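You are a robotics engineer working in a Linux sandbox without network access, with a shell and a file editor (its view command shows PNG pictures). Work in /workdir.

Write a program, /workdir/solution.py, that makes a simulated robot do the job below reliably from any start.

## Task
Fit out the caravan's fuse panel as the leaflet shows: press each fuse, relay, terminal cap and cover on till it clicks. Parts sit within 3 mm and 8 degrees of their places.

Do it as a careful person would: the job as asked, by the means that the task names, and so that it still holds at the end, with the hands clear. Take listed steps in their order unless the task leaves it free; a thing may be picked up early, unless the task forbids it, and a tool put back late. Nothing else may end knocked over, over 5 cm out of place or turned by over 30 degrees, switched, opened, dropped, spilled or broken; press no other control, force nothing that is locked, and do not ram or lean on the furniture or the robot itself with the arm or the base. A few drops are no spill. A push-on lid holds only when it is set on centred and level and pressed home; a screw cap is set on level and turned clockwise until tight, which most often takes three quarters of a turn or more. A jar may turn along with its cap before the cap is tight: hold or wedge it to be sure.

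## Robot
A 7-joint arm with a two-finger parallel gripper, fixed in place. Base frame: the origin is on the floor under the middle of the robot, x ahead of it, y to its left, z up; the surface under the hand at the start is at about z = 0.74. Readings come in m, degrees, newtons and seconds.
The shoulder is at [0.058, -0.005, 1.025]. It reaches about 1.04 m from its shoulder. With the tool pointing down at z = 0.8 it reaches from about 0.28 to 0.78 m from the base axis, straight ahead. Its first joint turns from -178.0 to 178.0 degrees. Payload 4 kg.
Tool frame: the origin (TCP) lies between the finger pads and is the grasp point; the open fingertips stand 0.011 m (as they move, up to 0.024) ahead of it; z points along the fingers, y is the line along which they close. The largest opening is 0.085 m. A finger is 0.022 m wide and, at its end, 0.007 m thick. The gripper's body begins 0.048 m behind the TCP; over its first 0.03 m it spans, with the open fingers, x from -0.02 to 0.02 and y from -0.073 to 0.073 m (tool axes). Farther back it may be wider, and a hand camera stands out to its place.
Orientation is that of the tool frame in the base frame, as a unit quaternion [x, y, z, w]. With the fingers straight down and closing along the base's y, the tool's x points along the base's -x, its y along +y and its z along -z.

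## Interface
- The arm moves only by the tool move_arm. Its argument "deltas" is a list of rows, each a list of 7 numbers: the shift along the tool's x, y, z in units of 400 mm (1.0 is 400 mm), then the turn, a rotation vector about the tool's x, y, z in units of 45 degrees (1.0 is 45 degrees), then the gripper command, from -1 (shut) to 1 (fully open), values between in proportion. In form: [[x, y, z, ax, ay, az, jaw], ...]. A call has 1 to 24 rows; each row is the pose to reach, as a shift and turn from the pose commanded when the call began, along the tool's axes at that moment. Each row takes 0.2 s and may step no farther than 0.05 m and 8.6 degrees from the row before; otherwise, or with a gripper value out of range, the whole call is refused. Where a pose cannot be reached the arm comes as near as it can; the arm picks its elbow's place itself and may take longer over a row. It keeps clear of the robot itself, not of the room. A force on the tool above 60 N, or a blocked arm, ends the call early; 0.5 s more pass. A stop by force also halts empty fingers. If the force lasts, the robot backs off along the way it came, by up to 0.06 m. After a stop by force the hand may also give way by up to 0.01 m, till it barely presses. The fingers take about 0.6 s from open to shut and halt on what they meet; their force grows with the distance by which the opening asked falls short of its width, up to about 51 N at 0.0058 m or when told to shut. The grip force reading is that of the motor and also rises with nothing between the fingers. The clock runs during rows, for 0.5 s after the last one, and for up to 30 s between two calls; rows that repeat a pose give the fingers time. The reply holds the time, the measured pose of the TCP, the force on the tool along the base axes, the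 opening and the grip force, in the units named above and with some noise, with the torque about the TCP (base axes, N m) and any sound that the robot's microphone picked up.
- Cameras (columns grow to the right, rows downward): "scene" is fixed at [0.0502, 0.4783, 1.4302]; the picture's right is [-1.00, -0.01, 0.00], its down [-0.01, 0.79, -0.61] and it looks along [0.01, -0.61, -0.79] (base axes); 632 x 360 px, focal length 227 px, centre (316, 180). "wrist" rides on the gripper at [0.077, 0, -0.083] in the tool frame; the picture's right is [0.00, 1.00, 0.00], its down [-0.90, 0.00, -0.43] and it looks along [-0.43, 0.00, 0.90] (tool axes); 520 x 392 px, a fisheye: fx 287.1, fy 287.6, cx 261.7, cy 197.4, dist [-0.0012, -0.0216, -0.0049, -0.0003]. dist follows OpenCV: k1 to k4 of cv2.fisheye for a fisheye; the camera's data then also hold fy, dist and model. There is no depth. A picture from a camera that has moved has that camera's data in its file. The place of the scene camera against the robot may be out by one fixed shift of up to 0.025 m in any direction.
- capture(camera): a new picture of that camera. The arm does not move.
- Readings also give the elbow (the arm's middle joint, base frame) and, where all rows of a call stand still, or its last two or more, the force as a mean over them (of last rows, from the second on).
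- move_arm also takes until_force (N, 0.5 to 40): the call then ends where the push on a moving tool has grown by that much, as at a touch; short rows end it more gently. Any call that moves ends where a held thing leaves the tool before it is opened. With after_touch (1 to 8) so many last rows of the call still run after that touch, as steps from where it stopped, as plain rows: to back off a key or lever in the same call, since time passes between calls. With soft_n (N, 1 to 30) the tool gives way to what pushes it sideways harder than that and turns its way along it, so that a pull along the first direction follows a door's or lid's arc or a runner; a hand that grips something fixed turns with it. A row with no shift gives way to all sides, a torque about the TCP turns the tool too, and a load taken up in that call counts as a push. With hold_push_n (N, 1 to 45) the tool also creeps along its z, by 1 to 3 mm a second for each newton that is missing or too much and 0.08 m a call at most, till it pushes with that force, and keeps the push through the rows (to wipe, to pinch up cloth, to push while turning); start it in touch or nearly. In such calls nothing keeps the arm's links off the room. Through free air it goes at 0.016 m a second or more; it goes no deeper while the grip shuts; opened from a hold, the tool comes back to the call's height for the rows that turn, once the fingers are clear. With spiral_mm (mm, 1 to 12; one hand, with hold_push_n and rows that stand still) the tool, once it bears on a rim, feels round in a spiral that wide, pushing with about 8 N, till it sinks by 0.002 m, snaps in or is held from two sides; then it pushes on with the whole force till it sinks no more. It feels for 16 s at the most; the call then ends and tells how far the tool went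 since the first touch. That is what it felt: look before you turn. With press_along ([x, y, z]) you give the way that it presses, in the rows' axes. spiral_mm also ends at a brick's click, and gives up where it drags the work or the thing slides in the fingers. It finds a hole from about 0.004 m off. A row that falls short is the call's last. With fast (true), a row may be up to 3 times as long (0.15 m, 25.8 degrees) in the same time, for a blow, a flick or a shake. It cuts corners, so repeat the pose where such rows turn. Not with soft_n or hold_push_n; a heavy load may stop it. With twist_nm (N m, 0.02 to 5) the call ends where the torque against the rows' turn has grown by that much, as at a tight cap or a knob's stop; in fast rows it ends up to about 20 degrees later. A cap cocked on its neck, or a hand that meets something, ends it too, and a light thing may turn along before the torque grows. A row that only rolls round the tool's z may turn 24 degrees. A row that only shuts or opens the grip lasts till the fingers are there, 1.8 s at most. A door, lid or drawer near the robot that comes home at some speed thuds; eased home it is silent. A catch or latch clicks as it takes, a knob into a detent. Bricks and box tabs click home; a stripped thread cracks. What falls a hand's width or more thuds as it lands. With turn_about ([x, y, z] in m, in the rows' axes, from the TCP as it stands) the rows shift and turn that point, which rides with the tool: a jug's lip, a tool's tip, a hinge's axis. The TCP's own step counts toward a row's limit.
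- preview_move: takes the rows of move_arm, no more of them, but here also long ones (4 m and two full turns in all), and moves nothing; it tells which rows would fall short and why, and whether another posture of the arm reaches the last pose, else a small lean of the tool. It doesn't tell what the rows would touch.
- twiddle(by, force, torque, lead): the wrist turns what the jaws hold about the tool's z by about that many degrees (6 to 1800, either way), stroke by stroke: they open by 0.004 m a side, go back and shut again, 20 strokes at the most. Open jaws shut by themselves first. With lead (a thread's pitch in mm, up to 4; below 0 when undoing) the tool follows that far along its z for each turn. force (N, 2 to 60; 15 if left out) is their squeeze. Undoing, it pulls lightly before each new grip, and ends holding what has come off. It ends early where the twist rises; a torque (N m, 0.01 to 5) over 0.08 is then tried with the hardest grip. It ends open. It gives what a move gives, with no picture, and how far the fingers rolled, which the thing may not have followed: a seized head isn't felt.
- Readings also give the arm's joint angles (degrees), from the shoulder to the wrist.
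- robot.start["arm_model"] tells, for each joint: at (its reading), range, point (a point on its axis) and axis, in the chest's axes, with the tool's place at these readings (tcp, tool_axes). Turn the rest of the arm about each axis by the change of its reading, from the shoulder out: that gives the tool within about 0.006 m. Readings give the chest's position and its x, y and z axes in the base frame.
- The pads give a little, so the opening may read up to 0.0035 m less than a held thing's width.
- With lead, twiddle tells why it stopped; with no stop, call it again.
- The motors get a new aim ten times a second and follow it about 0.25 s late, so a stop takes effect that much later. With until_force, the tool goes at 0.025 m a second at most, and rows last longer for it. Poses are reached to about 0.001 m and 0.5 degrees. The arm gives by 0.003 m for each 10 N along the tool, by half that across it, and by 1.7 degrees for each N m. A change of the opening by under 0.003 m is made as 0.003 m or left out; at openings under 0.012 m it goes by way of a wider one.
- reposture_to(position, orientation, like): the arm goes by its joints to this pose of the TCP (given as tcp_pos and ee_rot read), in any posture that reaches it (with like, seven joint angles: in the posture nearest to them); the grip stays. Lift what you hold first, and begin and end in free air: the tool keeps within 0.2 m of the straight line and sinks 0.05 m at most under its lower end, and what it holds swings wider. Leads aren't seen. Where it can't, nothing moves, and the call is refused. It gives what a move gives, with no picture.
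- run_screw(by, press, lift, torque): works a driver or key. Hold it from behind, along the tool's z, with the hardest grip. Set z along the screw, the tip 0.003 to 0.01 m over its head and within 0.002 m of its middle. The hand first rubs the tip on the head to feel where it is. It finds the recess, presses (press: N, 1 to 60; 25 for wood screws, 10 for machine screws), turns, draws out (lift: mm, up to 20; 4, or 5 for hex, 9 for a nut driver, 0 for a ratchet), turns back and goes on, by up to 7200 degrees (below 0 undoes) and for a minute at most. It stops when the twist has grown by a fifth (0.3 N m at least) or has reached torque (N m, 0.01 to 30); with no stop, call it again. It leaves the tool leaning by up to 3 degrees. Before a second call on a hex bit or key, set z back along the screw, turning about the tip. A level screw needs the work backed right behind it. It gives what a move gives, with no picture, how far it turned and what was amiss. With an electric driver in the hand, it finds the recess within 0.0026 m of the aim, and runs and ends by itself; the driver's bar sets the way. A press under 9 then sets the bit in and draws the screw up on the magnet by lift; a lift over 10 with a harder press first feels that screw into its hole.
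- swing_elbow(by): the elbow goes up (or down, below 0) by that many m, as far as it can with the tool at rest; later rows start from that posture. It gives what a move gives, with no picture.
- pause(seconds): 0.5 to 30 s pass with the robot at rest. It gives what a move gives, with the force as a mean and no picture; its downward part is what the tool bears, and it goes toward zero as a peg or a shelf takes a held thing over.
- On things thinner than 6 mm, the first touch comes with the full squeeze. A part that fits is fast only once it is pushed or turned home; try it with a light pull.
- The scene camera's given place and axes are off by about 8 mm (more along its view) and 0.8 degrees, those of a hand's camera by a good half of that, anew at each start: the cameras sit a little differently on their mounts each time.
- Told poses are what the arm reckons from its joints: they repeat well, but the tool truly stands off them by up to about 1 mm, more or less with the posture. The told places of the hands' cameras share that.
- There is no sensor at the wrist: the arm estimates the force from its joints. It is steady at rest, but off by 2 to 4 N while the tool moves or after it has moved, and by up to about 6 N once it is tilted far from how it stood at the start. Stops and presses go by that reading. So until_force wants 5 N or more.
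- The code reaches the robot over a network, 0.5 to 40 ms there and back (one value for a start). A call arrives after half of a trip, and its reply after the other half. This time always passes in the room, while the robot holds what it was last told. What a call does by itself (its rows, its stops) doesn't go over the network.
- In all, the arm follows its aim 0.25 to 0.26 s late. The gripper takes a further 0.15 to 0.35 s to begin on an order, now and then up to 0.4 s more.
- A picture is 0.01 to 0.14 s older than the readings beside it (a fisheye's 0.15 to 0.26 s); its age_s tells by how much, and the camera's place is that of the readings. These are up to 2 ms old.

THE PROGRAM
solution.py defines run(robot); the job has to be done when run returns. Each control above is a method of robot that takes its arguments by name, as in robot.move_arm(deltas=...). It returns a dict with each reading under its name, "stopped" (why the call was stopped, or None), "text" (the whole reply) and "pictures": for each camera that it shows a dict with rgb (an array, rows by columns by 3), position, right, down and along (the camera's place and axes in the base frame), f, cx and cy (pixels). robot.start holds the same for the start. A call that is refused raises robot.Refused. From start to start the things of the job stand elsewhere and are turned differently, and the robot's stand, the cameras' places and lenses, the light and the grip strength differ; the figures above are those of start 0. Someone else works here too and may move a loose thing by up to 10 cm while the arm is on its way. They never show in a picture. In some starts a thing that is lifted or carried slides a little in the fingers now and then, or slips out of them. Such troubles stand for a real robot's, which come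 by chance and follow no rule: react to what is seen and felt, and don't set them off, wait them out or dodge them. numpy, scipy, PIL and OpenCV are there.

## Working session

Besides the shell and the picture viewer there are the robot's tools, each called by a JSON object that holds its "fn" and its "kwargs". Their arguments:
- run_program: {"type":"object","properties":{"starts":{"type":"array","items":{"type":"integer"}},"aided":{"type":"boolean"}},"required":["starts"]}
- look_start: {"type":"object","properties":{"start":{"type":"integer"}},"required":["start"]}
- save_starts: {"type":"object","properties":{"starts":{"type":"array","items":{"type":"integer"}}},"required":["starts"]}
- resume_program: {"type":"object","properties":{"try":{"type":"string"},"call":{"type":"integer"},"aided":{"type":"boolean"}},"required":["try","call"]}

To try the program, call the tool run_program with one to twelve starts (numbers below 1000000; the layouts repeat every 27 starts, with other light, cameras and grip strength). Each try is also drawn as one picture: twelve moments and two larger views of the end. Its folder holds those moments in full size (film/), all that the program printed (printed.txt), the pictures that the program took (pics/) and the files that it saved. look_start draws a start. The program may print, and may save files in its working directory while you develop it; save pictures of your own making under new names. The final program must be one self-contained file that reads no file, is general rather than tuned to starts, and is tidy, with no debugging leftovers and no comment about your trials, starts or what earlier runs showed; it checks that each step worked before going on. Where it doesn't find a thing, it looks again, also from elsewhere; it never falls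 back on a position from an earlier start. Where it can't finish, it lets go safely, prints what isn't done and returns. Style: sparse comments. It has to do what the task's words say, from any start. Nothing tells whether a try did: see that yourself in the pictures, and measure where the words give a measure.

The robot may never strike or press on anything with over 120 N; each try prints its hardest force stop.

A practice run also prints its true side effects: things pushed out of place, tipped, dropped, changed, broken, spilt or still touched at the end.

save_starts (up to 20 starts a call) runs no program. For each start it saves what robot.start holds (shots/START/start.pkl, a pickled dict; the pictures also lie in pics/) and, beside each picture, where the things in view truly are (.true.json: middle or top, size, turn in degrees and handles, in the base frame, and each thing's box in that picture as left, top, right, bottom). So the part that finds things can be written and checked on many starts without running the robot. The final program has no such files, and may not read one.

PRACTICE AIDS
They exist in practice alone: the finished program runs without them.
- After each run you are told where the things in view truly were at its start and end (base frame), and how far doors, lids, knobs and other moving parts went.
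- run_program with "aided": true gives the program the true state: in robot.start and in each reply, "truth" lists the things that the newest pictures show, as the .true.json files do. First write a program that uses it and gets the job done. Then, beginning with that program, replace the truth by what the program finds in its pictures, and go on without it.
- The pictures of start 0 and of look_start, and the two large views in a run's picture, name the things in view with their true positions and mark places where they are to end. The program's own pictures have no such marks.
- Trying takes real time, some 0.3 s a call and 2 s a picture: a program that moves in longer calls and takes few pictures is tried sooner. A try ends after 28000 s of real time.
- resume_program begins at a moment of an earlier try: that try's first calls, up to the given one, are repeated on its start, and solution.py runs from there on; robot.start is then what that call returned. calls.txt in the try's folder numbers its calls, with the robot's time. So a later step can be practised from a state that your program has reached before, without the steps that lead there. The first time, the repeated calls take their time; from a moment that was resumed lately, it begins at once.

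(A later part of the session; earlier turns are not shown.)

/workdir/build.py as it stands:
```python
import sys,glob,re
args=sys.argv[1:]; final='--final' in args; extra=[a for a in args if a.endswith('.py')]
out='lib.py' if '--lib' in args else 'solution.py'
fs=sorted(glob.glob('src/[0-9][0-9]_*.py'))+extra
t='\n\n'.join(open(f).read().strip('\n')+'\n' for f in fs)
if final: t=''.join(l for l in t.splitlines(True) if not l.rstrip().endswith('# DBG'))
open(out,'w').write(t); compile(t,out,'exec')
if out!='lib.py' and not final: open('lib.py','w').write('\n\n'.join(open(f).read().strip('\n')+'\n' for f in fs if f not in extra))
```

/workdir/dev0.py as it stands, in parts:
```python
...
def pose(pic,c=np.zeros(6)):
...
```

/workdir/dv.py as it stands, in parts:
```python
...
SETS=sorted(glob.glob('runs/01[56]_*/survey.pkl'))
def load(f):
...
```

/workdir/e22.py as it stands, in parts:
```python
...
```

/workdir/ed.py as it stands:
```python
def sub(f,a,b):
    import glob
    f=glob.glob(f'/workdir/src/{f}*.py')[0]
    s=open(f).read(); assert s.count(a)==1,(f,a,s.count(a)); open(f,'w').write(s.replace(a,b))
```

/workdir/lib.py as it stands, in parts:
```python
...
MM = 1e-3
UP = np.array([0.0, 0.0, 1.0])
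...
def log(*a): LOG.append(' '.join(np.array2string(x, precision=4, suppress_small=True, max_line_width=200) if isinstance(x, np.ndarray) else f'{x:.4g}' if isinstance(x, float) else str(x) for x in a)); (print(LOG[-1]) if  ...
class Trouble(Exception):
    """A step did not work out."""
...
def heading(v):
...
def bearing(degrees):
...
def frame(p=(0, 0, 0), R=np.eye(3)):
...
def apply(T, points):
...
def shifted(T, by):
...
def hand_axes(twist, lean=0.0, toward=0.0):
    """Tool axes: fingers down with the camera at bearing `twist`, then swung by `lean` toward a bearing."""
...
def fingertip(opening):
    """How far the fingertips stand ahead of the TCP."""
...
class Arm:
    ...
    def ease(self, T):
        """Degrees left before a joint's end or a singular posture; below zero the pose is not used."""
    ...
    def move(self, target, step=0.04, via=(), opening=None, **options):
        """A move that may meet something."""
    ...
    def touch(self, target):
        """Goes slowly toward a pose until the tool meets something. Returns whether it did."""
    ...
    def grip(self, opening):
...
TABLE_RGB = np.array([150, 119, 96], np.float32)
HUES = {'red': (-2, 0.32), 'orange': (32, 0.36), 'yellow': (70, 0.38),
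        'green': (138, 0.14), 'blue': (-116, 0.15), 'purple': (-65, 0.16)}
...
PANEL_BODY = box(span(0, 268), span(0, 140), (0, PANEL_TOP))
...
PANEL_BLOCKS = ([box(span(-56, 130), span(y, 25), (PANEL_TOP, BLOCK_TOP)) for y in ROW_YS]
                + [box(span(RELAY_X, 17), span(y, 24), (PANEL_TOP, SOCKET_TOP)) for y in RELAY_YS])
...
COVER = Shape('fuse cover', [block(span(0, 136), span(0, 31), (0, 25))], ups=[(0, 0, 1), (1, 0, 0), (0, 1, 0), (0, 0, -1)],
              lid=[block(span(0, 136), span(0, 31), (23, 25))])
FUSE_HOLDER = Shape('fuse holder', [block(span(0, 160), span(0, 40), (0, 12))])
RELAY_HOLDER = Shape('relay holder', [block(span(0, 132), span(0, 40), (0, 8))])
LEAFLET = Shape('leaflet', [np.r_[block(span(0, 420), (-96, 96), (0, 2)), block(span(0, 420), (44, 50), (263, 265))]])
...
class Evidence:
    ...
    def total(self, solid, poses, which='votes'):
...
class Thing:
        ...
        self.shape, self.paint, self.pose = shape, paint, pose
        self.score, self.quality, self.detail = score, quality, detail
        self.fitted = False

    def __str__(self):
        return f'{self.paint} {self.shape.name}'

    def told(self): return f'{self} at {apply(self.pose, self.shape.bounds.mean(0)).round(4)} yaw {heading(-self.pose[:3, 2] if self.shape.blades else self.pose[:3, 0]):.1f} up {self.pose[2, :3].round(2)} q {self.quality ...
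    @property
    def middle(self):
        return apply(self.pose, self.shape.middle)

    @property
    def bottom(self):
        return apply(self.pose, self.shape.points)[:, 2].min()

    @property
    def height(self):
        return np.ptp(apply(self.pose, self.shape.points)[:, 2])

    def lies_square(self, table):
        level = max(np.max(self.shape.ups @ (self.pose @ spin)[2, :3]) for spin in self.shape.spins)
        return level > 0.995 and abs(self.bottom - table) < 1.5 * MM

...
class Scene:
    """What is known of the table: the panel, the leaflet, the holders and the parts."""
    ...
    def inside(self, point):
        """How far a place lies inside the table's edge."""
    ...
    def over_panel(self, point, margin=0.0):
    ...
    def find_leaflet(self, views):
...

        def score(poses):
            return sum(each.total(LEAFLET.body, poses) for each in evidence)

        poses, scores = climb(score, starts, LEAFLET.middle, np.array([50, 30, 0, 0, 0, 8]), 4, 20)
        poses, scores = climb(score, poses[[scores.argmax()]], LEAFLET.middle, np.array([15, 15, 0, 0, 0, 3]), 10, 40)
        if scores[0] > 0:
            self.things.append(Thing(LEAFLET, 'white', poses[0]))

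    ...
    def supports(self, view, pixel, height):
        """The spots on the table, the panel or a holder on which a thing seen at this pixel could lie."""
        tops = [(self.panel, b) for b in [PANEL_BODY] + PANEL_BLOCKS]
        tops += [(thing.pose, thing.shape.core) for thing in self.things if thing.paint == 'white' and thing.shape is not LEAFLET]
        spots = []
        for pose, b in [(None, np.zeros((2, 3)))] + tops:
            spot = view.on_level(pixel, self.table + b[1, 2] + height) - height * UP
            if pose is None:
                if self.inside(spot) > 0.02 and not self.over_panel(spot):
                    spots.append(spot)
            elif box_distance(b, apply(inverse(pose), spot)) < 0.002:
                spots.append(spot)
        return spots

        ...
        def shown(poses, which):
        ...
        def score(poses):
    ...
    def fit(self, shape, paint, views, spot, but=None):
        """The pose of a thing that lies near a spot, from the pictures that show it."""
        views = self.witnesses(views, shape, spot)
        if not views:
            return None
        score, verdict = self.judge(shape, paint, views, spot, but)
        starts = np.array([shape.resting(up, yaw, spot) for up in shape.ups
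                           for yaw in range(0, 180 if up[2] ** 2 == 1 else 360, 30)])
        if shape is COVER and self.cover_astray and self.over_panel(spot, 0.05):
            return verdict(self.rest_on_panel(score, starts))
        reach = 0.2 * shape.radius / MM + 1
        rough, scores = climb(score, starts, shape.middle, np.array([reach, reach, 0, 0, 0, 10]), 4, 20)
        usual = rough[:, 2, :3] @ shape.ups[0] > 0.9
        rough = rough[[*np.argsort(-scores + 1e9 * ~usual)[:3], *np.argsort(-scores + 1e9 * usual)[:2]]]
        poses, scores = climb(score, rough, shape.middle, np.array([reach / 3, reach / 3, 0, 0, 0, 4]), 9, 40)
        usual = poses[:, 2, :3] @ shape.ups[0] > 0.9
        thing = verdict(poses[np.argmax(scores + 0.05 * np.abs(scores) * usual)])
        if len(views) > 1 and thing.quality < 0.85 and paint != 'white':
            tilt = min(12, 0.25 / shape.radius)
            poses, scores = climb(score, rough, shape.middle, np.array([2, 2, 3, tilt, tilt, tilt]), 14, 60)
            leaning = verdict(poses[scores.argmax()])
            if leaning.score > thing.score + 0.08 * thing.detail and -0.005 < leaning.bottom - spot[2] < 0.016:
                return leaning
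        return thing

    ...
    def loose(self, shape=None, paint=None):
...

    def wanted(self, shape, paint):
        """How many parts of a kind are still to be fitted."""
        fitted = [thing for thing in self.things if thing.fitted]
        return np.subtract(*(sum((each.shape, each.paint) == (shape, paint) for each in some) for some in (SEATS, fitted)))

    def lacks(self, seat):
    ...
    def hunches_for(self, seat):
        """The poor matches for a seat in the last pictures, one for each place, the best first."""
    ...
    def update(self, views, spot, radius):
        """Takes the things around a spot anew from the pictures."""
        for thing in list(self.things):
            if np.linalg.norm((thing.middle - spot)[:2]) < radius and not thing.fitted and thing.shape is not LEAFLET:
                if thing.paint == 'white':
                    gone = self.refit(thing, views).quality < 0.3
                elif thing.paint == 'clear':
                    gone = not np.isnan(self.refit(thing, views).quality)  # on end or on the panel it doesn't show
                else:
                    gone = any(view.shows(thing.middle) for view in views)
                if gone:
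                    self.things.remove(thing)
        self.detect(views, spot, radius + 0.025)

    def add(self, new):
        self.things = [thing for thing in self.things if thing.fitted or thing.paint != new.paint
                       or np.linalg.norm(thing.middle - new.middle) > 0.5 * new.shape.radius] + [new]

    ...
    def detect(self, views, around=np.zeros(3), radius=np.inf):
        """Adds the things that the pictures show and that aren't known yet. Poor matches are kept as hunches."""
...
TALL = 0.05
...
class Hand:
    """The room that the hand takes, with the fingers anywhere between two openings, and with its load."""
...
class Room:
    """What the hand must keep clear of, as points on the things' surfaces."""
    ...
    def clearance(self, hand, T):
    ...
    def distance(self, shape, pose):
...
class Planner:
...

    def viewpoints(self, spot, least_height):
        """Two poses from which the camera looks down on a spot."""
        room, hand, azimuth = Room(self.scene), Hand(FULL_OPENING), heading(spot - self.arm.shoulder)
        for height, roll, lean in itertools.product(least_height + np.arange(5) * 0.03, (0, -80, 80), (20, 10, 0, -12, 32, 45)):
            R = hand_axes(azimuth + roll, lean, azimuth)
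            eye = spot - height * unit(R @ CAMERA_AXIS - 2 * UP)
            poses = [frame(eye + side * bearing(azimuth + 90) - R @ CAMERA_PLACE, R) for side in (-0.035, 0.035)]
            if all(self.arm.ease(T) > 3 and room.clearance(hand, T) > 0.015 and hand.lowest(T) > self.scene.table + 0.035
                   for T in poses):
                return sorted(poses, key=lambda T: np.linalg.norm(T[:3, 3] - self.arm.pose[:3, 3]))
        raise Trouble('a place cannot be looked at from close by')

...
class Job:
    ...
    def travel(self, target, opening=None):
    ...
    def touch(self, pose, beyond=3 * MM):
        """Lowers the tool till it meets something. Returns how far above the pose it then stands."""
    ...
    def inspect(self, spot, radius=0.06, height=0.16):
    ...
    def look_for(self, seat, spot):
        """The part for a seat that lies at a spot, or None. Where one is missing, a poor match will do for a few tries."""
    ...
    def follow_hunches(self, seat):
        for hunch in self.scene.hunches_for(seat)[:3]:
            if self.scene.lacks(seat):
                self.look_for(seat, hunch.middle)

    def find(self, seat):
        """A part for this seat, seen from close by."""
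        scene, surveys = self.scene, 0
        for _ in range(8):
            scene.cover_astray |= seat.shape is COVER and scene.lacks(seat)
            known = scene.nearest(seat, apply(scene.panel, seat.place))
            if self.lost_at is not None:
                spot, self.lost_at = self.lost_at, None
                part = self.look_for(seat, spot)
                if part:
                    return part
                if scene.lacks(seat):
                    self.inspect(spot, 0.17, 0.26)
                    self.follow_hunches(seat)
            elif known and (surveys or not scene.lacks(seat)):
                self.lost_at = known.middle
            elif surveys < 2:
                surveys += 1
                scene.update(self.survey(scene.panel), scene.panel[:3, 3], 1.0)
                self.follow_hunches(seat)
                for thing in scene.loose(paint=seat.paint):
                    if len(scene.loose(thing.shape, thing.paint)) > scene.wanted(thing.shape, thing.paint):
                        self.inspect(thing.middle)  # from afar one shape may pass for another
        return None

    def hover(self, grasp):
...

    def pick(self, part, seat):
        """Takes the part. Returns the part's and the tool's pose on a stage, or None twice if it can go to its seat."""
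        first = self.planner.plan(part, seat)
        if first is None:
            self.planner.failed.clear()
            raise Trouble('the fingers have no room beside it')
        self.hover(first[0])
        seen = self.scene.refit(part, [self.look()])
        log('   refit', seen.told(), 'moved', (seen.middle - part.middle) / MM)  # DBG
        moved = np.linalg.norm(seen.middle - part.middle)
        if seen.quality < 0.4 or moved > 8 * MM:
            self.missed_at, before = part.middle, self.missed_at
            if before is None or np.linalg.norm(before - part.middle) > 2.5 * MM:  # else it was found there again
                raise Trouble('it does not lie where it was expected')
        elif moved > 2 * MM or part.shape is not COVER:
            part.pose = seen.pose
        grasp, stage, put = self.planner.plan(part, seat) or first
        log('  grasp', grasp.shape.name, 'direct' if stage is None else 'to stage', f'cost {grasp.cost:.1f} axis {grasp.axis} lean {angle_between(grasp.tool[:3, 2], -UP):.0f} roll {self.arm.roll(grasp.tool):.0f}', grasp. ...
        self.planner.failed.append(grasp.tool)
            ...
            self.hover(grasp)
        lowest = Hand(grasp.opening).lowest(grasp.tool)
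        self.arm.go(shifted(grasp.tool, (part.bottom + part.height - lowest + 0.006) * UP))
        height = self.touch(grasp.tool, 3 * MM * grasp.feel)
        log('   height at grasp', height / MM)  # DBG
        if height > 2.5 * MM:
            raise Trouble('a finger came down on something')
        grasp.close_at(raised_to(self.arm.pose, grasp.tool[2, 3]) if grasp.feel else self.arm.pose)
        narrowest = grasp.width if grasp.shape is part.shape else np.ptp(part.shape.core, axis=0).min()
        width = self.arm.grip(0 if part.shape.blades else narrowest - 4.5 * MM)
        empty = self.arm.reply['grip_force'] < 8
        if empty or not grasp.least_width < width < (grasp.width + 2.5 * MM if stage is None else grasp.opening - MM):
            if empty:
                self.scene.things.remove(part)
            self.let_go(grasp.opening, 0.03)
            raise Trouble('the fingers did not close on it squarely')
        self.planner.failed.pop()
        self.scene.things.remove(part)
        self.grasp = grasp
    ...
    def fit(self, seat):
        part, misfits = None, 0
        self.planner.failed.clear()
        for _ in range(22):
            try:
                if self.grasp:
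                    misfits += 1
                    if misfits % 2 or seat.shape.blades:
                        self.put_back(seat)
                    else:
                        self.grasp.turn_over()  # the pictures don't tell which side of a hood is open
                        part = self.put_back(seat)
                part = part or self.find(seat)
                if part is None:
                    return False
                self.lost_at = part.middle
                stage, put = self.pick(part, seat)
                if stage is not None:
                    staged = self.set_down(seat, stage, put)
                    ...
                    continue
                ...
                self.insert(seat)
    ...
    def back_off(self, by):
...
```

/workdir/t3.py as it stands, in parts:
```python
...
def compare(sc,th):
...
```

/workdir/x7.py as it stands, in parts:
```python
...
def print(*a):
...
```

View /workdir/v/a.png

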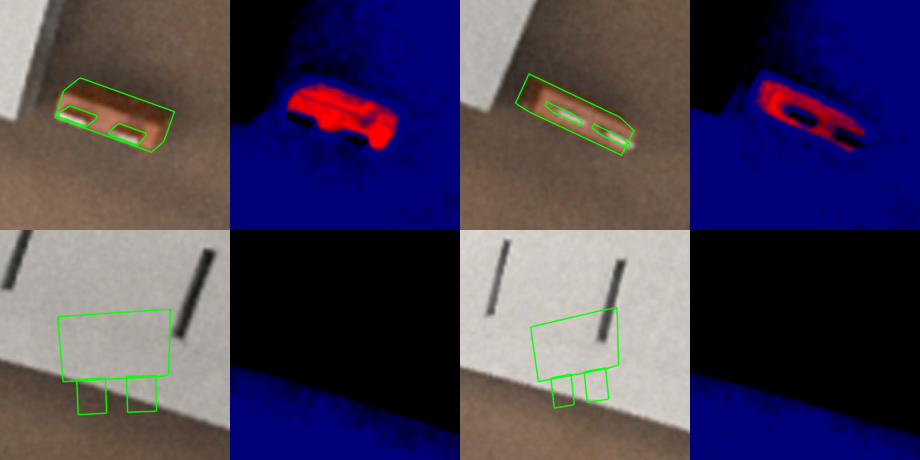

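```bash
cd /workdir && for s in 0 40; do grep -n -B9 -A3 -E "force on the tool|force limit|stopped by force|over 60" runs/027_start$s/log.txt | cut -c1-190 | head -40; done; grep -h -o -E "\] [a-z ]* [a-zA-Z][a-z ,]{12,}" runs/027_start*/log.txt | sort | uniq -c | sort -rn | head
```

```text
371-   refit red fuse at [0.6522 0.1052 0.7426] yaw -176.5 up [1.   0.   0.05] q 0.88 n 598 moved [-1.1314 -0.2182  0.    ]
372-  grasp fuse to stage cost 1.7 axis 1 lean 0 roll -7 [0.6552 0.1054 0.7643] 0.0291 True
373-    t68.0 [0.6548, 0.1061, 0.7762] F[-0.1, 1.6, 1.5] w0.0288 g0.1 q[13, 55, 6, 70, -6, 55, -3]  
374-    t69.3 [0.6554, 0.1063, 0.7641] F[-0.6, 0.2, 4.1] w0.0288 g0.0 q[13, 56, 6, 70, -6, 54, -3]  
375-   height at grasp -0.1945
376-    t70.8 [0.6564, 0.1054, 0.7646] F[0.1, 0.9, 4.3] w0.0192 g50.9 q[13, 56, 6, 70, -6, 54, -2]  
377-    t71.9 [0.6551, 0.1056, 0.809] F[0.0, 0.9, -0.8] w0.0192 g51.1 q[13, 53, 6, 68, -5, 60, -3]  
378-    t75.2 [0.4291, 0.1107, 0.8097] F[-0.9, 2.0, 0.9] w0.0192 g50.5 q[0, 34, -22, 116, 21, 34, 70]  
379-    t76.1 [0.4292, 0.1105, 0.7764] F[-0.3, 1.2, 0.8] w0.0192 g50.1 q[3, 37, -19, 117, 24, 29, 68]  
380:    t77.6 [0.4288, 0.1106, 0.7663] F[-0.4, 0.5, 1.3] w0.0192 g51.5 q[4, 39, -18, 118, 25, 27, 67]  stopped in row 5: the force on the tool changed by as much as was aske
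381-    ended early:  joints allow a turn about the tool's z of: [330.0, -150.0] 
382-   set down at height 2.005
383-    t78.7 [0.4288, 0.1105, 0.7663] F[-0.3, 0.3, 1.1] w0.0291 g0.0 q[4, 39, -18, 118, 25, 27, 67]  
384-    t79.8 [0.4288, 0.1102, 0.797] F[1.2, 1.3, -0.2] w0.0291 g0.1 q[1, 35, -21, 117, 22, 32, 69]  
385-    t85.2 [0.4134, 0.1628, 0.7912] F[0.8, 2.6, 0.6] w0.0291 g0.0 q[88, 75, 55, 95, -3, 63, -103]  
386-    t86.1 [0.4117, 0.1665, 0.7912] F[1.4, 1.7, 1.3] w0.0291 g0.1 q[90, 80, 59, 92, -6, 67, -115]  
387-   picture 19
388-   refit red fuse at [0.4302 0.1066 0.7426] yaw -73.3 up [1.   0.   0.05] q 0.89 n 555 moved [ 0.4662 -0.8149  0.    ]
389-  grasp fuse direct cost 6.5 axis 1 lean 65 roll -92 [0.4241 0.1268 0.7602] 0.0291 True
390-    t87.4 [0.4235, 0.1255, 0.7717] F[0.7, 3.0, 0.5] w0.0291 g0.1 q[88, 82, 58, 97, -7, 60, -114]  
391:    t89.0 [0.4248, 0.1273, 0.76] F[1.7, 2.9, 2.8] w0.0291 g0.2 q[88, 84, 57, 96, -8, 60, -115]  stopped in row 4: the force on the tool changed by as much as was aske
392-    ended early: joints allow a turn about the tool's z of: [100.0, -350.0] 
393-   height at grasp -0.2367
394-    t90.1 [0.4249, 0.1273, 0.7602] F[1.8, 2.9, 2.6] w0.0192 g50.9 q[88, 84, 58, 96, -8, 60, -115]  
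395-    t91.4 [0.4242, 0.1265, 0.829] F[1.0, 1.1, 0.8] w0.0192 g50.6 q[89, 76, 62, 99, -3, 62, -111]  
396-    t94.3 [0.5802, 0.0902, 0.8338] F[1.1, 1.0, 0.7] w0.0192 g50.9 q[11, 44, 23, 90, -45, 60, -56]  
397-    t95.0 [0.5796, 0.0905, 0.8186] F[-0.8, 0.7, 0.8] w0.0192 g51.0 q[10, 46, 22, 90, -46, 58, -55]  
398-   picture 20
399-   held [[0.92747, 0.0, -0.37391, -0.006], [0.0, -1.0, -0.0, 0.0], [-0.37391, 0.0, -0.92747, 0.0293], [0.0, 0.0, 0.0, 1.0]]
400:    t97.2 [0.5808, 0.0909, 0.804] F[0.4, 1.0, 1.7] w0.0192 g51.0 q[10, 47, 22, 91, -47, 57, -54]  stopped in row 5: the force on the tool changed by as much as was aske
401-    ended early:  joints allow a turn about the tool's z of: [130.0, -310.0] 
402-   touched -2.933 over the mouth [0.2 0.4 3.6]
403-    t97.9 [0.5806, 0.0908, 0.8039] F[3.5, 1.2, 3.6] w0.0192 g50.9 q[10, 47, 21, 91, -47, 56, -54]  
--
414-     slide [-1.3  0.   0. ] [0.2 0.3 3.5]
415-    t102.2 [0.5806, 0.091, 0.804] F[1.2, -2.4, 5.0] w0.0192 g50.8 q[10, 47, 22, 91, -47, 56, -54]  
416-     slide [-2.6  0.   0. ] [0.1 0.2 3.6]
417-    t102.9 [0.5803, 0.0909, 0.8032] F[2.5, 0.6, 7.1] w0.0192 g51.0 q[10, 47, 21, 91, -47, 57, -54]  
418-     press [ 0.4 -0.3  2.8] [2.5 0.6 7.1]
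419-    t103.6 [0.5804, 0.0911, 0.8032] F[2.4, 1.6, 0.8] w0.0192 g51.1 q[10, 47, 21, 91, -46, 57, -54]  
361-   refit red fuse at [0.707  0.3366 0.7426] yaw 107.4 up [1.   0.   0.05] q 0.98 n 593 moved [ 0.4342 -0.2942  0.    ]
362-  grasp fuse to stage cost 5.1 axis 1 lean 12 roll 80 [0.7085 0.3318 0.7661] 0.0291 True
363-    t69.2 [0.7089, 0.3316, 0.7779] F[-1.1, 1.3, -0.8] w0.0288 g0.0 q[19, 78, -22, 21, 10, 81, 82]  
364-    t70.5 [0.709, 0.3318, 0.7659] F[-1.0, 0.3, 2.1] w0.0288 g0.0 q[19, 79, -22, 21, 10, 80, 83]  
365-   height at grasp -0.1507
366-    t72.0 [0.7093, 0.3318, 0.7664] F[0.8, 0.1, 4.2] w0.0192 g52.1 q[18, 78, -22, 21, 10, 80, 83]  
367-    t73.0 [0.7084, 0.3315, 0.7986] F[-0.1, 1.5, -0.2] w0.0192 g51.9 q[19, 77, -22, 19, 10, 84, 83]  
368-    t77.9 [0.4275, 0.1129, 0.7982] F[-1.6, 1.4, -0.8] w0.0192 g51.8 q[51, 36, 34, 120, -16, 28, -70]  
369-    t78.7 [0.4275, 0.1131, 0.7778] F[-1.1, 0.1, -0.3] w0.0192 g51.4 q[49, 39, 32, 121, -18, 25, -69]  
370:    t80.2 [0.428, 0.1131, 0.7662] F[1.0, 0.7, -0.1] w0.0192 g52.1 q[48, 40, 30, 121, -18, 23, -68]  stopped in row 5: the force on the tool changed by as much as was aske
371-    ended early: ] joints allow a turn about the tool's z of: [150.0, -330.0] 
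372-   set down at height 0.1493
373-    t81.3 [0.428, 0.1131, 0.7662] F[0.7, 1.0, -0.6] w0.0291 g0.0 q[48, 40, 30, 121, -18, 23, -68]  
374-    t82.4 [0.4275, 0.1126, 0.7963] F[-1.3, 1.6, 0.9] w0.0291 g0.0 q[50, 36, 34, 120, -16, 28, -69]  
375-    t84.6 [0.3997, 0.1633, 0.791] F[-2.4, 4.0, 0.7] w0.0291 g0.1 q[100, 80, 60, 104, -6, 53, -112]  
376-   picture 19
377-   refit red fuse at [0.4313 0.1066 0.7426] yaw -60.6 up [1.   0.   0.05] q 0.90 n 577 moved [ 1.3458 -2.2134  0.    ]
378-  grasp fuse direct cost 6.4 axis 1 lean 65 roll -80 [0.421  0.1249 0.7602] 0.0291 True
379-    t86.6 [0.4217, 0.1247, 0.7723] F[-2.1, 1.9, -0.4] w0.0291 g0.1 q[96, 82, 59, 108, -6, 44, -111]  
380:    t88.2 [0.4215, 0.1257, 0.7602] F[-3.2, 3.1, 2.5] w0.0291 g0.1 q[96, 84, 58, 107, -7, 44, -111]  stopped in row 4: the force on the tool changed by as much as was aske
381-    ended early: joints allow a turn about the tool's z of: [110.0, -360.0] 
382-   height at grasp -0.0367
383-    t90.3 [0.4215, 0.1257, 0.7604] F[-2.5, 4.2, 4.6] w0.0192 g52.0 q[96, 84, 58, 107, -7, 44, -112]  
384-    t91.5 [0.4206, 0.1244, 0.8283] F[-1.7, 3.7, 0.3] w0.0192 g51.5 q[98, 76, 63, 110, -3, 46, -107]  
385-    t95.2 [0.5798, 0.14, 0.8332] F[0.4, -0.3, -1.1] w0.0192 g51.4 q[14, 44, 20, 90, -44, 57, -62]  
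386-    t96.6 [0.581, 0.1406, 0.8182] F[0.4, 1.1, -2.7] w0.0192 g51.8 q[14, 45, 18, 90, -45, 55, -61]  
387-   picture 20
388-   held [[-0.92686, -0.0, -0.37542, -0.00592], [-0.0, 1.0, -0.0, 0.0], [0.37542, -0.0, -0.92686, 0.02939], [0.0, 0.0, 0.0, 1.0]]
389:    t98.7 [0.5809, 0.1405, 0.8047] F[1.3, 0.3, -2.2] w0.0192 g52.1 q[14, 47, 18, 90, -45, 54, -60]  stopped in row 5: the force on the tool changed by as much as was aske
390-    ended early:  joints allow a turn about the tool's z of: [130.0, -320.0] 
391-   touched -2.315 over the mouth [0.8 0.4 4.2]
392-    t99.4 [0.5807, 0.1405, 0.8047] F[3.7, 0.1, 0.0] w0.0192 g51.5 q[14, 46, 18, 91, -46, 53, -60]  
--
405-     slide [-2.6  0.   0. ] [0.7 0.2 4.2]
406-    t104.5 [0.5806, 0.1404, 0.8045] F[1.4, -1.4, 7.1] w0.0192 g52.1 q[13, 46, 18, 91, -46, 53, -60]  
407-     press [ 0.5 -0.1  4. ] [ 1.4 -1.4  7.1]
408-    t105.2 [0.5801, 0.1403, 0.8035] F[3.4, 0.0, 7.7] w0.0192 g51.8 q[13, 46, 18, 91, -46, 53, -59]  
409-     press [ 0.6 -0.6  3. ] [3.4 0.  7.7]
410-    t105.9 [0.5803, 0.1406, 0.8037] F[3.7, -1.8, -2.1] w0.0192 g52.0 q[14, 47, 18, 91, -45, 53, -60]  
411-    t107.5 [0.5798, 0.1407, 0.8044] F[1.2, -1.8, -2.2] w0.0267 g0.1 q[13, 46, 18, 91, -46, 53, -60]  
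    993 ]  stopped in row 
    377 ] joints allow a turn about the tool
```

```bash
cd /workdir && for s in 0 40; do grep -n -B6 -A2 -E "stopped in row [0-9]+: (a force|the force on the tool (w|r|e|p))" runs/027_start$s/log.txt | cut -c1-170 | head -20; done; grep -h -o -E "stopped in row [0-9]+: .{25}" runs/027_start*/log.txt | sed 's/row [0-9]*//' | sort | uniq -c
```

```text
1046-   picture 78
1047-   refit orange fuse at [0.5481 0.0739 0.7709] yaw 57.4 up [1.   0.   0.05] q 0.79 n 551 moved [-1.7425  0.9042  0.    ]
1048-  grasp lump to stage cost 0.7 axis 1 lean 0 roll -8 [0.5505 0.073  0.7923] 0.03529 True
1049-    t635.2 [0.5506, 0.0725, 0.8031] F[0.8, 1.5, 0.8] w0.0355 g0.1 q[-1, 43, -14, 94, 14, 45, -20]  
1050-    t636.5 [0.5509, 0.0732, 0.7911] F[-0.2, 1.0, 3.3] w0.0355 g0.8 q[0, 44, -14, 95, 14, 43, -20]  
1051-   height at grasp -1.157
1052:    t638.5 [0.5511, 0.0746, 0.7923] F[-0.5, 1.6, 1.2] w0.0056 g48.7 q[0, 44, -14, 95, 14, 43, -20]  stopped in row 1: the force on the tool passed its limit at 69 N 
1053-    ended early:  joints allow a turn about the tool's z of: [220.0, -230.0] 
1054-    t639.5 [0.5515, 0.0731, 0.8264] F[-0.4, 0.5, 0.0] w0.0056 g48.6 q[-1, 40, -14, 93, 13, 48, -19]  
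485-   refit orange fuse at [0.5554 0.278  0.7426] yaw -82.4 up [1.   0.   0.05] q 0.76 n 564 moved [-1.1187  0.3947  0.    ]
486-  grasp fuse to stage cost 7.7 axis 2 lean 3 roll -21 [0.5644 0.278  0.7652] 0.0285 True
487-    t177.9 [0.5645, 0.2784, 0.7767] F[0.7, 0.4, 0.3] w0.0288 g0.1 q[28, 52, 2, 78, -6, 50, -16]  
488-    t179.7 [0.5645, 0.2779, 0.7651] F[-0.9, 1.5, 0.9] w0.0288 g0.0 q[28, 52, 2, 79, -6, 48, -16]  stopped in row 4: the force on the tool changed by as much as was as
489-    ended early: joints allow a turn about the tool's z of: [190.0, -230.0] 
490-   height at grasp -0.1274
491:    t180.9 [0.5658, 0.2805, 0.7694] F[0.6, 1.5, 3.3] w0.0 g41.8 q[28, 52, 2, 78, -6, 49, -16]  stopped in row 1: the force on the tool passed its limit at 86 N (the 
492-    ended early: joints allow a turn about the tool's z of: [190.0, -230.0] 
493-    t182.2 [0.5653, 0.2788, 0.7671] F[-0.2, 0.6, -2.0] w0.0288 g0.2 q[28, 52, 2, 79, -6, 48, -16]  
--
1195-   refit yellow fuse at [0.5475 0.0858 0.7709] yaw 116.4 up [1.   0.   0.05] q 0.75 n 623 moved [-0.6918  0.2974  0.    ]
1196-  grasp lump to stage cost 0.8 axis 1 lean 0 roll -10 [0.551  0.0848 0.7923] 0.03529 True
1197-    t764.3 [0.5517, 0.0843, 0.8036] F[-1.5, 1.5, 0.3] w0.0357 g0.1 q[23, 43, 22, 94, -20, 47, 8]  
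1198-    t765.9 [0.5513, 0.0845, 0.7915] F[0.0, 2.2, 1.1] w0.0357 g0.0 q[23, 44, 21, 95, -21, 45, 8]  stopped in row 4: the force on the tool changed by as much as was as
1199-    ended early: oints allow a turn about the tool's z of: [220.0, -230.0] 
1200-   height at grasp -0.7571
1201:    t767.3 [0.5531, 0.0851, 0.7958] F[-0.3, 0.4, -0.1] w0.0 g42.2 q[23, 44, 22, 95, -21, 46, 8]  stopped in row 1: the force on the tool passed its limit at 60 N (th
1202-    ended early: oints allow a turn about the tool's z of: [220.0, -230.0] 
1203-    t768.6 [0.5526, 0.0849, 0.7953] F[0.0, 0.9, 0.6] w0.0347 g0.0 q[23, 44, 21, 95, -21, 46, 8]  
    972 stopped in : the force on the tool cha
      3 stopped in : the force on the tool pas
     18 stopped in : the held thing left the t
```

```bash
cd /workdir && cat > /tmp/ed1.py <<'EOF'
from ed import sub
# softer orange
sub('25', "'orange': (32, 0.36)", "'orange': (32, 0.34)")
# keep fits near their spot
sub('50', """        def score(poses):
            if shape.lid:
                return shown(poses, 'rest') + sum(each.total(shape.body, poses, 'hints') for each in body)
            return shown(poses, 'votes') + 0.7 * sum(each.total(shape.blades, poses) for each in blades)
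""", """        def score(poses):
            away = np.linalg.norm((poses[:, :3, :3] @ shape.middle + poses[:, :3, 3] - place)[:, :2], axis=1)
            tether = 100 * np.maximum(away - 1.2 * shape.radius - 5 * MM, 0) / MM
            if shape.lid:
                return shown(poses, 'rest') + sum(each.total(shape.body, poses, 'hints') for each in body) - tether
            return shown(poses, 'votes') + 0.7 * sum(each.total(shape.blades, poses) for each in blades) - tether
""")
sub('50', """            if leaning.score > thing.score + 0.08 * thing.detail and -0.005 < leaning.bottom - spot[2] < 0.016:
""", """            if (leaning.score > thing.score + 0.08 * thing.detail and -0.005 < leaning.bottom - spot[2] < 0.016
                    and Room(self, but, spot[2]).distance(shape, leaning.pose) < 6 * MM):
""")
sub('50', """        \"\"\"The spots on the table, the panel or a holder on which a thing seen at this pixel could lie.\"\"\"
        tops = [(self.panel, b) for b in [PANEL_BODY] + PANEL_BLOCKS]
        tops += [(thing.pose, thing.shape.core) for thing in self.things if thing.paint == 'white' and thing.shape is not LEAFLET]
""", """        \"\"\"The spots on the table, the panel, a holder or a cover on which a thing seen at this pixel could lie.\"\"\"
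        tops = [(self.panel, b) for b in [PANEL_BODY] + PANEL_BLOCKS]
        tops += [(thing.pose, thing.shape.core) for thing in self.things
                 if thing.shape in (FUSE_HOLDER, RELAY_HOLDER, COVER) and thing.pose[2, 2] > 0.99]
""")
sub('50', """        self.detect(views, spot, radius + 0.025)
""", """        self.detect(views, spot, radius + 0.025)
        for cover in self.covers_on_panel():
            if len(self.loose(COVER)) > self.wanted(COVER, cover.paint):
                self.things.remove(cover)
""")
sub('50', """    def wanted(self, shape, paint):
""", """    def covers_on_panel(self):
        return sorted((cover for cover in self.loose(COVER) if self.over_panel(cover.middle, 0.02)), key=lambda cover: cover.quality)

    def wanted(self, shape, paint):
""")
sub('50', """    def lies_square(self, table):
""", """    @property
    def breadth(self):
        return min(cv2.minAreaRect((apply(self.pose, self.shape.points)[:, :2] / MM).astype(np.float32))[1]) * MM

    def lies_square(self, table):
""")
sub('70', """            scene.cover_astray |= seat.shape is COVER and scene.lacks(seat)
""", """            scene.cover_astray = seat.shape is COVER and (scene.lacks(seat) or bool(scene.covers_on_panel()))
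""")
sub('70', """        for hunch in self.scene.hunches_for(seat)[:3]:
            if self.scene.lacks(seat):
                self.look_for(seat, hunch.middle)
""", """        for hunch in self.scene.hunches_for(seat)[:3]:
            part = self.look_for(seat, hunch.middle) if self.scene.lacks(seat) else None
            if part:
                return part
        return None
""")
sub('70', """        for _ in range(8):
            scene.cover_astray""", """        for _ in range(8):
            part = None
            scene.cover_astray""")
sub('70', """                if part:
                    return part
                if scene.lacks(seat):
                    self.inspect(spot, 0.17, 0.26)
                    self.follow_hunches(seat)
""", """                if part is None and scene.lacks(seat):
                    self.inspect(spot, 0.17, 0.26)
                    part = self.follow_hunches(seat)
""")
sub('70', """                self.follow_hunches(seat)
                for thing in scene.loose(paint=seat.paint):
                    if len(scene.loose(thing.shape, thing.paint)) > scene.wanted(thing.shape, thing.paint):
                        self.inspect(thing.middle)  # from afar one shape may pass for another
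        return None
""", """                part = self.follow_hunches(seat)
                for thing in [] if part else scene.loose(paint=seat.paint):
                    if len(scene.loose(thing.shape, thing.paint)) > scene.wanted(thing.shape, thing.paint):
                        self.inspect(thing.middle)  # from afar one shape may pass for another
            if part:
                return part
        return None
""")
sub('70', """    def pick(self, part, seat):
        \"\"\"Takes the part. Returns the part's and the tool's pose on a stage, or None twice if it can go to its seat.\"\"\"
        first = self.planner.plan(part, seat)
        if first is None:
            self.planner.failed.clear()
            raise Trouble('the fingers have no room beside it')
        self.hover(first[0])
""", """    def drag(self, part):
        \"\"\"Slides a part that has no room beside it into the open, with the shut fingertips on its top.\"\"\"
        self.planner.failed.clear()
        found = self.planner.dragging(part)
        if found is None:
            raise Trouble('the fingers have no room beside it')
        tool, shift = found
        log('  drag', part.told(), shift)  # DBG
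        self.travel(shifted(tool, 0.012 * UP), 0)
        self.touch(tool)
        self.arm.move(shifted(self.arm.pose, -2.5 * MM * UP))
        self.arm.move(shifted(self.arm.aim, shift), 0.008)
        self.back_off(0.03)
        self.scene.things.remove(part)
        self.lost_at = part.middle + 0.6 * shift

    def pick(self, part, seat, first):
        \"\"\"Takes the part. Returns the part's and the tool's pose on a stage, or None twice if it can go to its seat.\"\"\"
        self.hover(first[0])
""")
sub('70', "        if seen.quality < 0.4 or moved > 8 * MM:", "        if seen.quality < min(0.4, part.quality - 0.2) or moved > 8 * MM:")
sub('70', """        narrowest = grasp.width if grasp.shape is part.shape else np.ptp(part.shape.core, axis=0).min()
        width = self.arm.grip(0 if part.shape.blades else narrowest - 4.5 * MM)
""", """        narrowest = grasp.width if grasp.shape is part.shape else part.breadth
        width = self.arm.grip(0 if grasp.shape.blades and grasp.axis < 2 else max(narrowest - 4.5 * MM, 0))
""")
sub('70', "        part, misfits = None, 0\n", "        part, misfits, drags = None, 0, 0\n")
sub('70', """                if part is None:
                    return False
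                self.lost_at = part.middle
                stage, put = self.pick(part, seat)
""", """                if part is None or drags > 4:
                    return False
                self.lost_at = part.middle
                plan = self.planner.plan(part, seat)
                if plan is None:
                    drags += 1
                    self.drag(part)
                    part = None
                    continue
                stage, put = self.pick(part, seat, plan)
""")
sub('60', """    def viewpoints(self, spot, least_height):
""", """    def dragging(self, part):
        \"\"\"The pose of the shut fingers on a part's top, and a shift that takes it into the open; None if there is none.\"\"\"
        if part.height > TALL or (part.shape.blades and part.pose[2, 2] > 0.9):
            return None
        room, hand, shifts = Room(self.scene, part, part.bottom), Hand(0), []
        angles = heading(self.scene.panel[:3, 0]) + np.arange(0, 360, 22.5)
        for angle, steps in itertools.product(angles, (2, 4, 7, 10, 14)):
            way = np.arange(steps + 1)[:, None] * 0.01 * bearing(angle)
            gaps = [room.distance(part.shape, shifted(part.pose, shift)) for shift in way]
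            if min(gaps) > -2 * MM and self.scene.inside(part.middle + way[-1]) > 0.1:
                shifts.append((0.5 * MM * steps - min(gaps[-1], 0.03), way))
        top = [*part.middle[:2], part.bottom + part.height + fingertip(0)]
        for _, way in sorted(shifts, key=lambda each: each[0])[:12]:
            for offset, twist in itertools.product((0, 6 * MM, -6 * MM), angles[::2]):
                tool = frame(top + offset * bearing(twist + 90), hand_axes(twist))
                if all(self.arm.ease(T) > 10 and room.clearance(hand, T) > MM for T in (shifted(tool, shift) for shift in way)):
                    return tool, way[-1]
        return None

    def viewpoints(self, spot, least_height):
""")
EOF
python3 /tmp/ed1.py && python3 build.py --lib && cat t3.py && python3 e22.py 027_start1:98,99:0.564,-0.228,0.74:orange 027_start1:100,101:0.564,-0.228,0.74:orange 026_start74:54,55:0.449,-0.141,0.74:orange 026_start74:56,57:0.449,-0.141,0.74:orange
```

```text
from dv import *
from e7 import over
def compare(sc,th):
    used=set(); errs=[]
    for t in sc.things:
        c=apply(t.pose,t.shape.bounds.mean(0)); nm=t.shape.name if t.paint in('white','clear') else str(t)
        cand=[(np.linalg.norm(c-k['centre']),i) for i,k in enumerate(th) if k['name'].endswith(nm)]
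        d,i=min(cand) if cand else (9,None)
        if d>0.03: print('  EXTRA',t,c.round(3),round(t.quality,2),round(t.detail)); continue
        used.add(i); k=th[i]
        dy=wrap(heading(-t.pose[:3,2])-k['yaw']) if t.shape.blades else 0 if t.shape is CAP else wrap(heading(t.pose[:3,0])-k['yaw'],180)
        up=t.pose[2,:3]; okup=abs(up[0])>0.95 if t.shape.blades else up[2]>0.95
        if np.linalg.norm((c-k['centre'])[:2 if t.paint=='white' else 3])>0.002 or abs(dy)>5 or not okup or t.quality<0.6: print('  off',t,((c-k['centre'])/MM).round(1),round(dy,1),up.round(2),'tilt',k['tilt'],'q',round(t.quality,2),round(t.detail))
    for i,k in enumerate(th):
        if i not in used: print('  MISSED',k['name'],k['centre'])
if __name__=='__main__':
    for f in (SETS if len(sys.argv)<2 else [SETS[int(i)] for i in sys.argv[1:]]):
        V,pan,th=load(f); t=time.time(); sc=Scene(pan,V); t1=time.time(); sc.detect(V); print(f,len(sc.things),round(t1-t,1),round(time.time()-t1,1)); compare(sc,th)
        pickle.dump([(t.shape.name,t.paint,t.pose) for t in sc.things],open(f.replace('survey','things'),'wb'))
027_start1:98,99:0.564,-0.228,0.74:orange orange fuse at [ 0.5637 -0.2278  0.7492] yaw 133.6 up [ 0.  0. -1.] q 0.30 n 1077 score 295
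027_start1:100,101:0.564,-0.228,0.74:orange orange fuse at [ 0.5646 -0.228   0.7492] yaw 129.9 up [ 0.  0. -1.] q 0.09 n 1067 score 50
026_start74:54,55:0.449,-0.141,0.74:orange orange fuse at [ 0.449  -0.1407  0.7492] yaw 73.3 up [ 0.  0. -1.] q 0.50 n 997 score 454
026_start74:56,57:0.449,-0.141,0.74:orange orange fuse at [ 0.4495 -0.1393  0.7495] yaw -7.5 up [0. 1. 0.] q -0.20 n 257 score -75
```

View /workdir/v/a.png

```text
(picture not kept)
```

```bash
cd /workdir && python3 - <<'EOF' 2>&1 | tail -50
import lib
lib.log=lambda *a:None
import t3
from dv import *
for f in SETS:
    V,pan,th=load(f); t=time.time(); sc=Scene(pan,V); sc.detect(V); print(f[5:-11],len(sc.things),round(time.time()-t,1)); t3.compare(sc,th)
EOF
```

```text
  off black relay [ 2.7 -1.   0. ] 2.4 [1. 0. 0.] tilt 90 q 0.71 794
016_start27 21 5.0
  off white leaflet [ 2.2  0.5 -0.5] -0.0 [0. 0. 1.] tilt 0 q 1.0 0
016_start28 21 4.7
  off white leaflet [ 2.4 -1.3 -0.5] -0.2 [0. 0. 1.] tilt 0 q 1.0 0
  off yellow fuse [ 1.1  1.8 -0.4] 2.2 [1.   0.   0.05] tilt 87 q 0.76 378
  off black relay [0.4 2.4 0. ] -2.1 [1. 0. 0.] tilt 90 q 0.75 978
016_start29 21 4.3
  EXTRA white leaflet [ 0.732 -0.54   0.872] 1.0 0
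  EXTRA white fuse holder [ 0.679 -0.134  0.746] 0.89 10882
  off blue fuse [ 1.   1.9 -0.4] -0.3 [1.   0.   0.05] tilt 87 q 0.82 414
016_start30 21 4.9
  EXTRA white relay holder [ 0.61  -0.229  0.744] 0.8 7870
016_start31 21 5.0
  EXTRA white leaflet [ 0.849 -0.101  0.872] 1.0 0
  off black relay [ 1.  -1.9  0. ] 0.9 [1. 0. 0.] tilt 90 q 0.82 1020
016_start33 21 4.9
  off green fuse [ 0.5  1.7 -1.4] -177.6 [1.   0.   0.05] tilt 97 q 0.88 514
016_start35 21 5.3
  off white leaflet [ 0.9 -2.1 -0.5] 0.4 [0. 0. 1.] tilt 0 q 1.0 0
016_start36 21 5.1
  off white leaflet [ 2.   1.3 -0.5] 0.1 [0. 0. 1.] tilt 0 q 1.0 0
  off white fuse holder [ 1.9 -0.8  0. ] 0.1 [0. 0. 1.] tilt 0 q 0.88 12548
  off red fuse [ 1.5 -1.8 -0.4] -0.2 [1.   0.   0.05] tilt 87 q 0.84 638
  off orange fuse [ 1.7 -1.3 -0.4] 0.8 [1.   0.   0.05] tilt 87 q 0.77 287
  off blue fuse [ 2.  -0.7 -0.4] -0.1 [1.   0.   0.05] tilt 87 q 0.89 714
  off purple relay [ 2.5 -0.5  0. ] 1.2 [1. 0. 0.] tilt 90 q 0.92 1480
  off black relay [3.2 0.1 0. ] -1.8 [1. 0. 0.] tilt 90 q 0.75 790
016_start37 21 6.3
  EXTRA white leaflet [ 0.84  -0.101  0.872] 1.0 0
  EXTRA white fuse holder [0.524 0.285 0.746] 0.86 9060
  EXTRA white relay holder [ 0.609 -0.28   0.744] 0.79 8193
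  off black relay [-1.8 -2.5  0. ] 0.7 [1. 0. 0.] tilt 90 q 0.81 812
016_start38 21 5.6
  off red fuse [-0.4 -0.  -2.4] 37.0 [1.   0.   0.05] tilt 79 q 0.74 328
  off green fuse [-0.1  2.2 -0.4] 1.0 [1.   0.   0.05] tilt 87 q 0.9 415
016_start39 21 6.5
  off white leaflet [ 2.1 -0.4 -0.5] 0.3 [0. 0. 1.] tilt 0 q 1.0 0
  off red fuse [ 2.1 -0.5 -0.4] -0.5 [1.   0.   0.05] tilt 87 q 0.93 636
  off orange fuse [ 1.7 -1.  -0.4] -1.4 [1.   0.   0.05] tilt 87 q 0.86 336
  off purple relay [ 0.7 -1.6  2.5] -156.0 [ 0.95 -0.19 -0.26] tilt 103 q 0.91 1276
  off black relay [ 2.1 -2.1  0. ] 2.0 [1. 0. 0.] tilt 90 q 0.81 2726
016_start40 21 5.2
  EXTRA white leaflet [0.796 0.045 0.872] 1.0 0
  EXTRA white fuse holder [0.525 0.335 0.746] 0.91 9219
  EXTRA white relay holder [ 0.611 -0.23   0.744] 0.75 8248
  off orange fuse [ 2.4 -1.3 -0.4] 2.3 [1.   0.   0.05] tilt 87 q 0.92 253
  off blue fuse [ 1.9 -0.6 -0.4] 1.9 [1.   0.   0.05] tilt 87 q 0.79 371
  off purple relay [ 1.5 -2.   0. ] 0.9 [1. 0. 0.] tilt 90 q 0.87 1106
  off black relay [ 0.4 -2.   0. ] 0.4 [1. 0. 0.] tilt 90 q 0.74 1568
```

```bash
cd /workdir && python3 seg.py 027 39 12 10; python3 seg.py 027 16 1 8; python3 seg.py 027 16 4 8; python3 seg.py 027 0 15 8; python3 seg.py 027 14 16 8
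```

```text
DROP 29.84 [0.4719 0.0198 0.8466] [0.03 -0.079 0.1066]
TROUBLE deliberate drop p156..p159
seen black relay at [0.3827 -0.104 0.748] yaw -102.2 up [1. 0. 0.] q 0.77 n 1094 p160 p161
seen black relay at [0.3835 -0.1029 0.748] yaw -104.5 up [1. 0. 0.] q 0.91 n 4615 p162
refit black relay at [0.3829 -0.1043 0.748] yaw -104.4 up [1. 0. 0.] q 0.84 n 1685 moved [-0.6383 -1.3278 0.]
grasp relay direct cost 2.9 axis 1 lean 65 roll -90 [0.3883 -0.0831 0.7631] 0.033 False
height at grasp 0.2532
TROUBLE the part slipped out of the fingers p163 p164
seen black terminal cap at [0.3839 -0.0853 0.761] yaw -103.9 up [0.99 0.17 0.01] q 0.79 n 3241 p165 p166
seen black terminal cap at [0.3838 -0.0846 0.7595] yaw -118.8 up [0.9 0.42 -0.12] q 0.73 n 1178 p167..p176
...
TROUBLE the part slipped out of the fingers p24 p25
seen orange fuse at [0.4376 -0.208 0.7426] yaw -178.2 up [1. 0. 0.05] q 0.90 n 1602 p26 p27
seen orange fuse at [0.4376 -0.2078 0.7426] yaw -178.2 up [1. 0. 0.05] q 0.88 n 1745 p28
refit orange fuse at [0.437 -0.2078 0.7426] yaw -178.7 up [1. 0. 0.05] q 0.81 n 711 moved [-0.5531 -0.0877 0.]
grasp fuse to stage cost 1.9 axis 1 lean 0 roll 30 [0.44 -0.2078 0.7643] 0.0291 True
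height at grasp -0.2945
set down at height 0.2055 p29
refit orange fuse at [0.4292 -0.2303 0.7426] yaw -120.8 up [1. 0. 0.05] q 0.86 n 661 moved [-0.6635 -1.0628 0.]
...
TRUTH orange fuse [0.588, -0.371, 0.768] -21 92 [0.765, 0.772]
TRUTH orange fuse [0.273, -0.49, 0.743] -44 87 [0.739, 0.746]
DROP 6.421 [0.4921 -0.4058 0.824] [-0.0113 0.0351 0.084]
TROUBLE deliberate drop p87 p88
seen yellow fuse at [0.5418 -0.4275 0.7426] yaw 51.5 up [1. 0. 0.05] q 0.81 n 1698 p89 p90
rejected yellow [([0.539, -0.43, 0.743], np.float64(0.34))]
rejected yellow [([0.539, -0.43, 0.743], np.float64(0.34))]
TROUBLE the fingers have no room beside it p91 p92
rejected yellow [([0.539, -0.43, 0.743], np.float64(0.33))]
rejected yellow [([0.539, -0.43, 0.743], np.float64(0.33))]
...
TRUTH yellow fuse [0.138, -0.623, 0.743] -121 87 [0.739, 0.746]
TRUTH yellow fuse [0.542, -0.428, 0.743] -130 87 [0.739, 0.746]
DROP 8.881 [0.6522 -0.0044 0.8251] [0.004 0.1018 0.0851]
TROUBLE deliberate drop p151 p152
seen clear cover at [0.6384 -0.0178 0.7525] yaw 89.5 up [0. 0. 1.] q 0.97 n 21175
TROUBLE the fingers have no room beside it p153 p154
seen clear cover at [0.6382 -0.0174 0.7525] yaw 91.4 up [0. 0. 1.] q 0.96 n 22300
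TROUBLE the fingers have no room beside it p155 p156
seen clear cover at [0.6382 -0.0171 0.7525] yaw 91.4 up [0. 0. 1.] q 0.97 n 22336
TROUBLE the fingers have no room beside it p157 p158
...
TRUTH fuse cover [0.639, -0.016, 0.755] 91 90 [0.74, 0.771]
DROP 7.552 [0.5424 0.1237 0.8245] [-0.0732 -0.0071 0.0845]
TROUBLE deliberate drop p153 p154
seen clear cover at [0.5475 0.1332 0.7836] yaw 89.5 up [-0. 1. -0.] q 0.93 n 39040
TROUBLE the fingers have no room beside it p155 p156
seen clear cover at [0.5474 0.1334 0.7836] yaw 89.6 up [0. 1. -0.01] q 0.93 n 39758
TROUBLE the fingers have no room beside it p157 p158
seen clear cover at [0.5475 0.1332 0.7836] yaw 89.8 up [-0. 1. -0.] q 0.92 n 39709
TROUBLE the fingers have no room beside it p159 p160
...
TRUTH fuse cover [0.547, 0.134, 0.783] 89 90 [0.768, 0.799]
```

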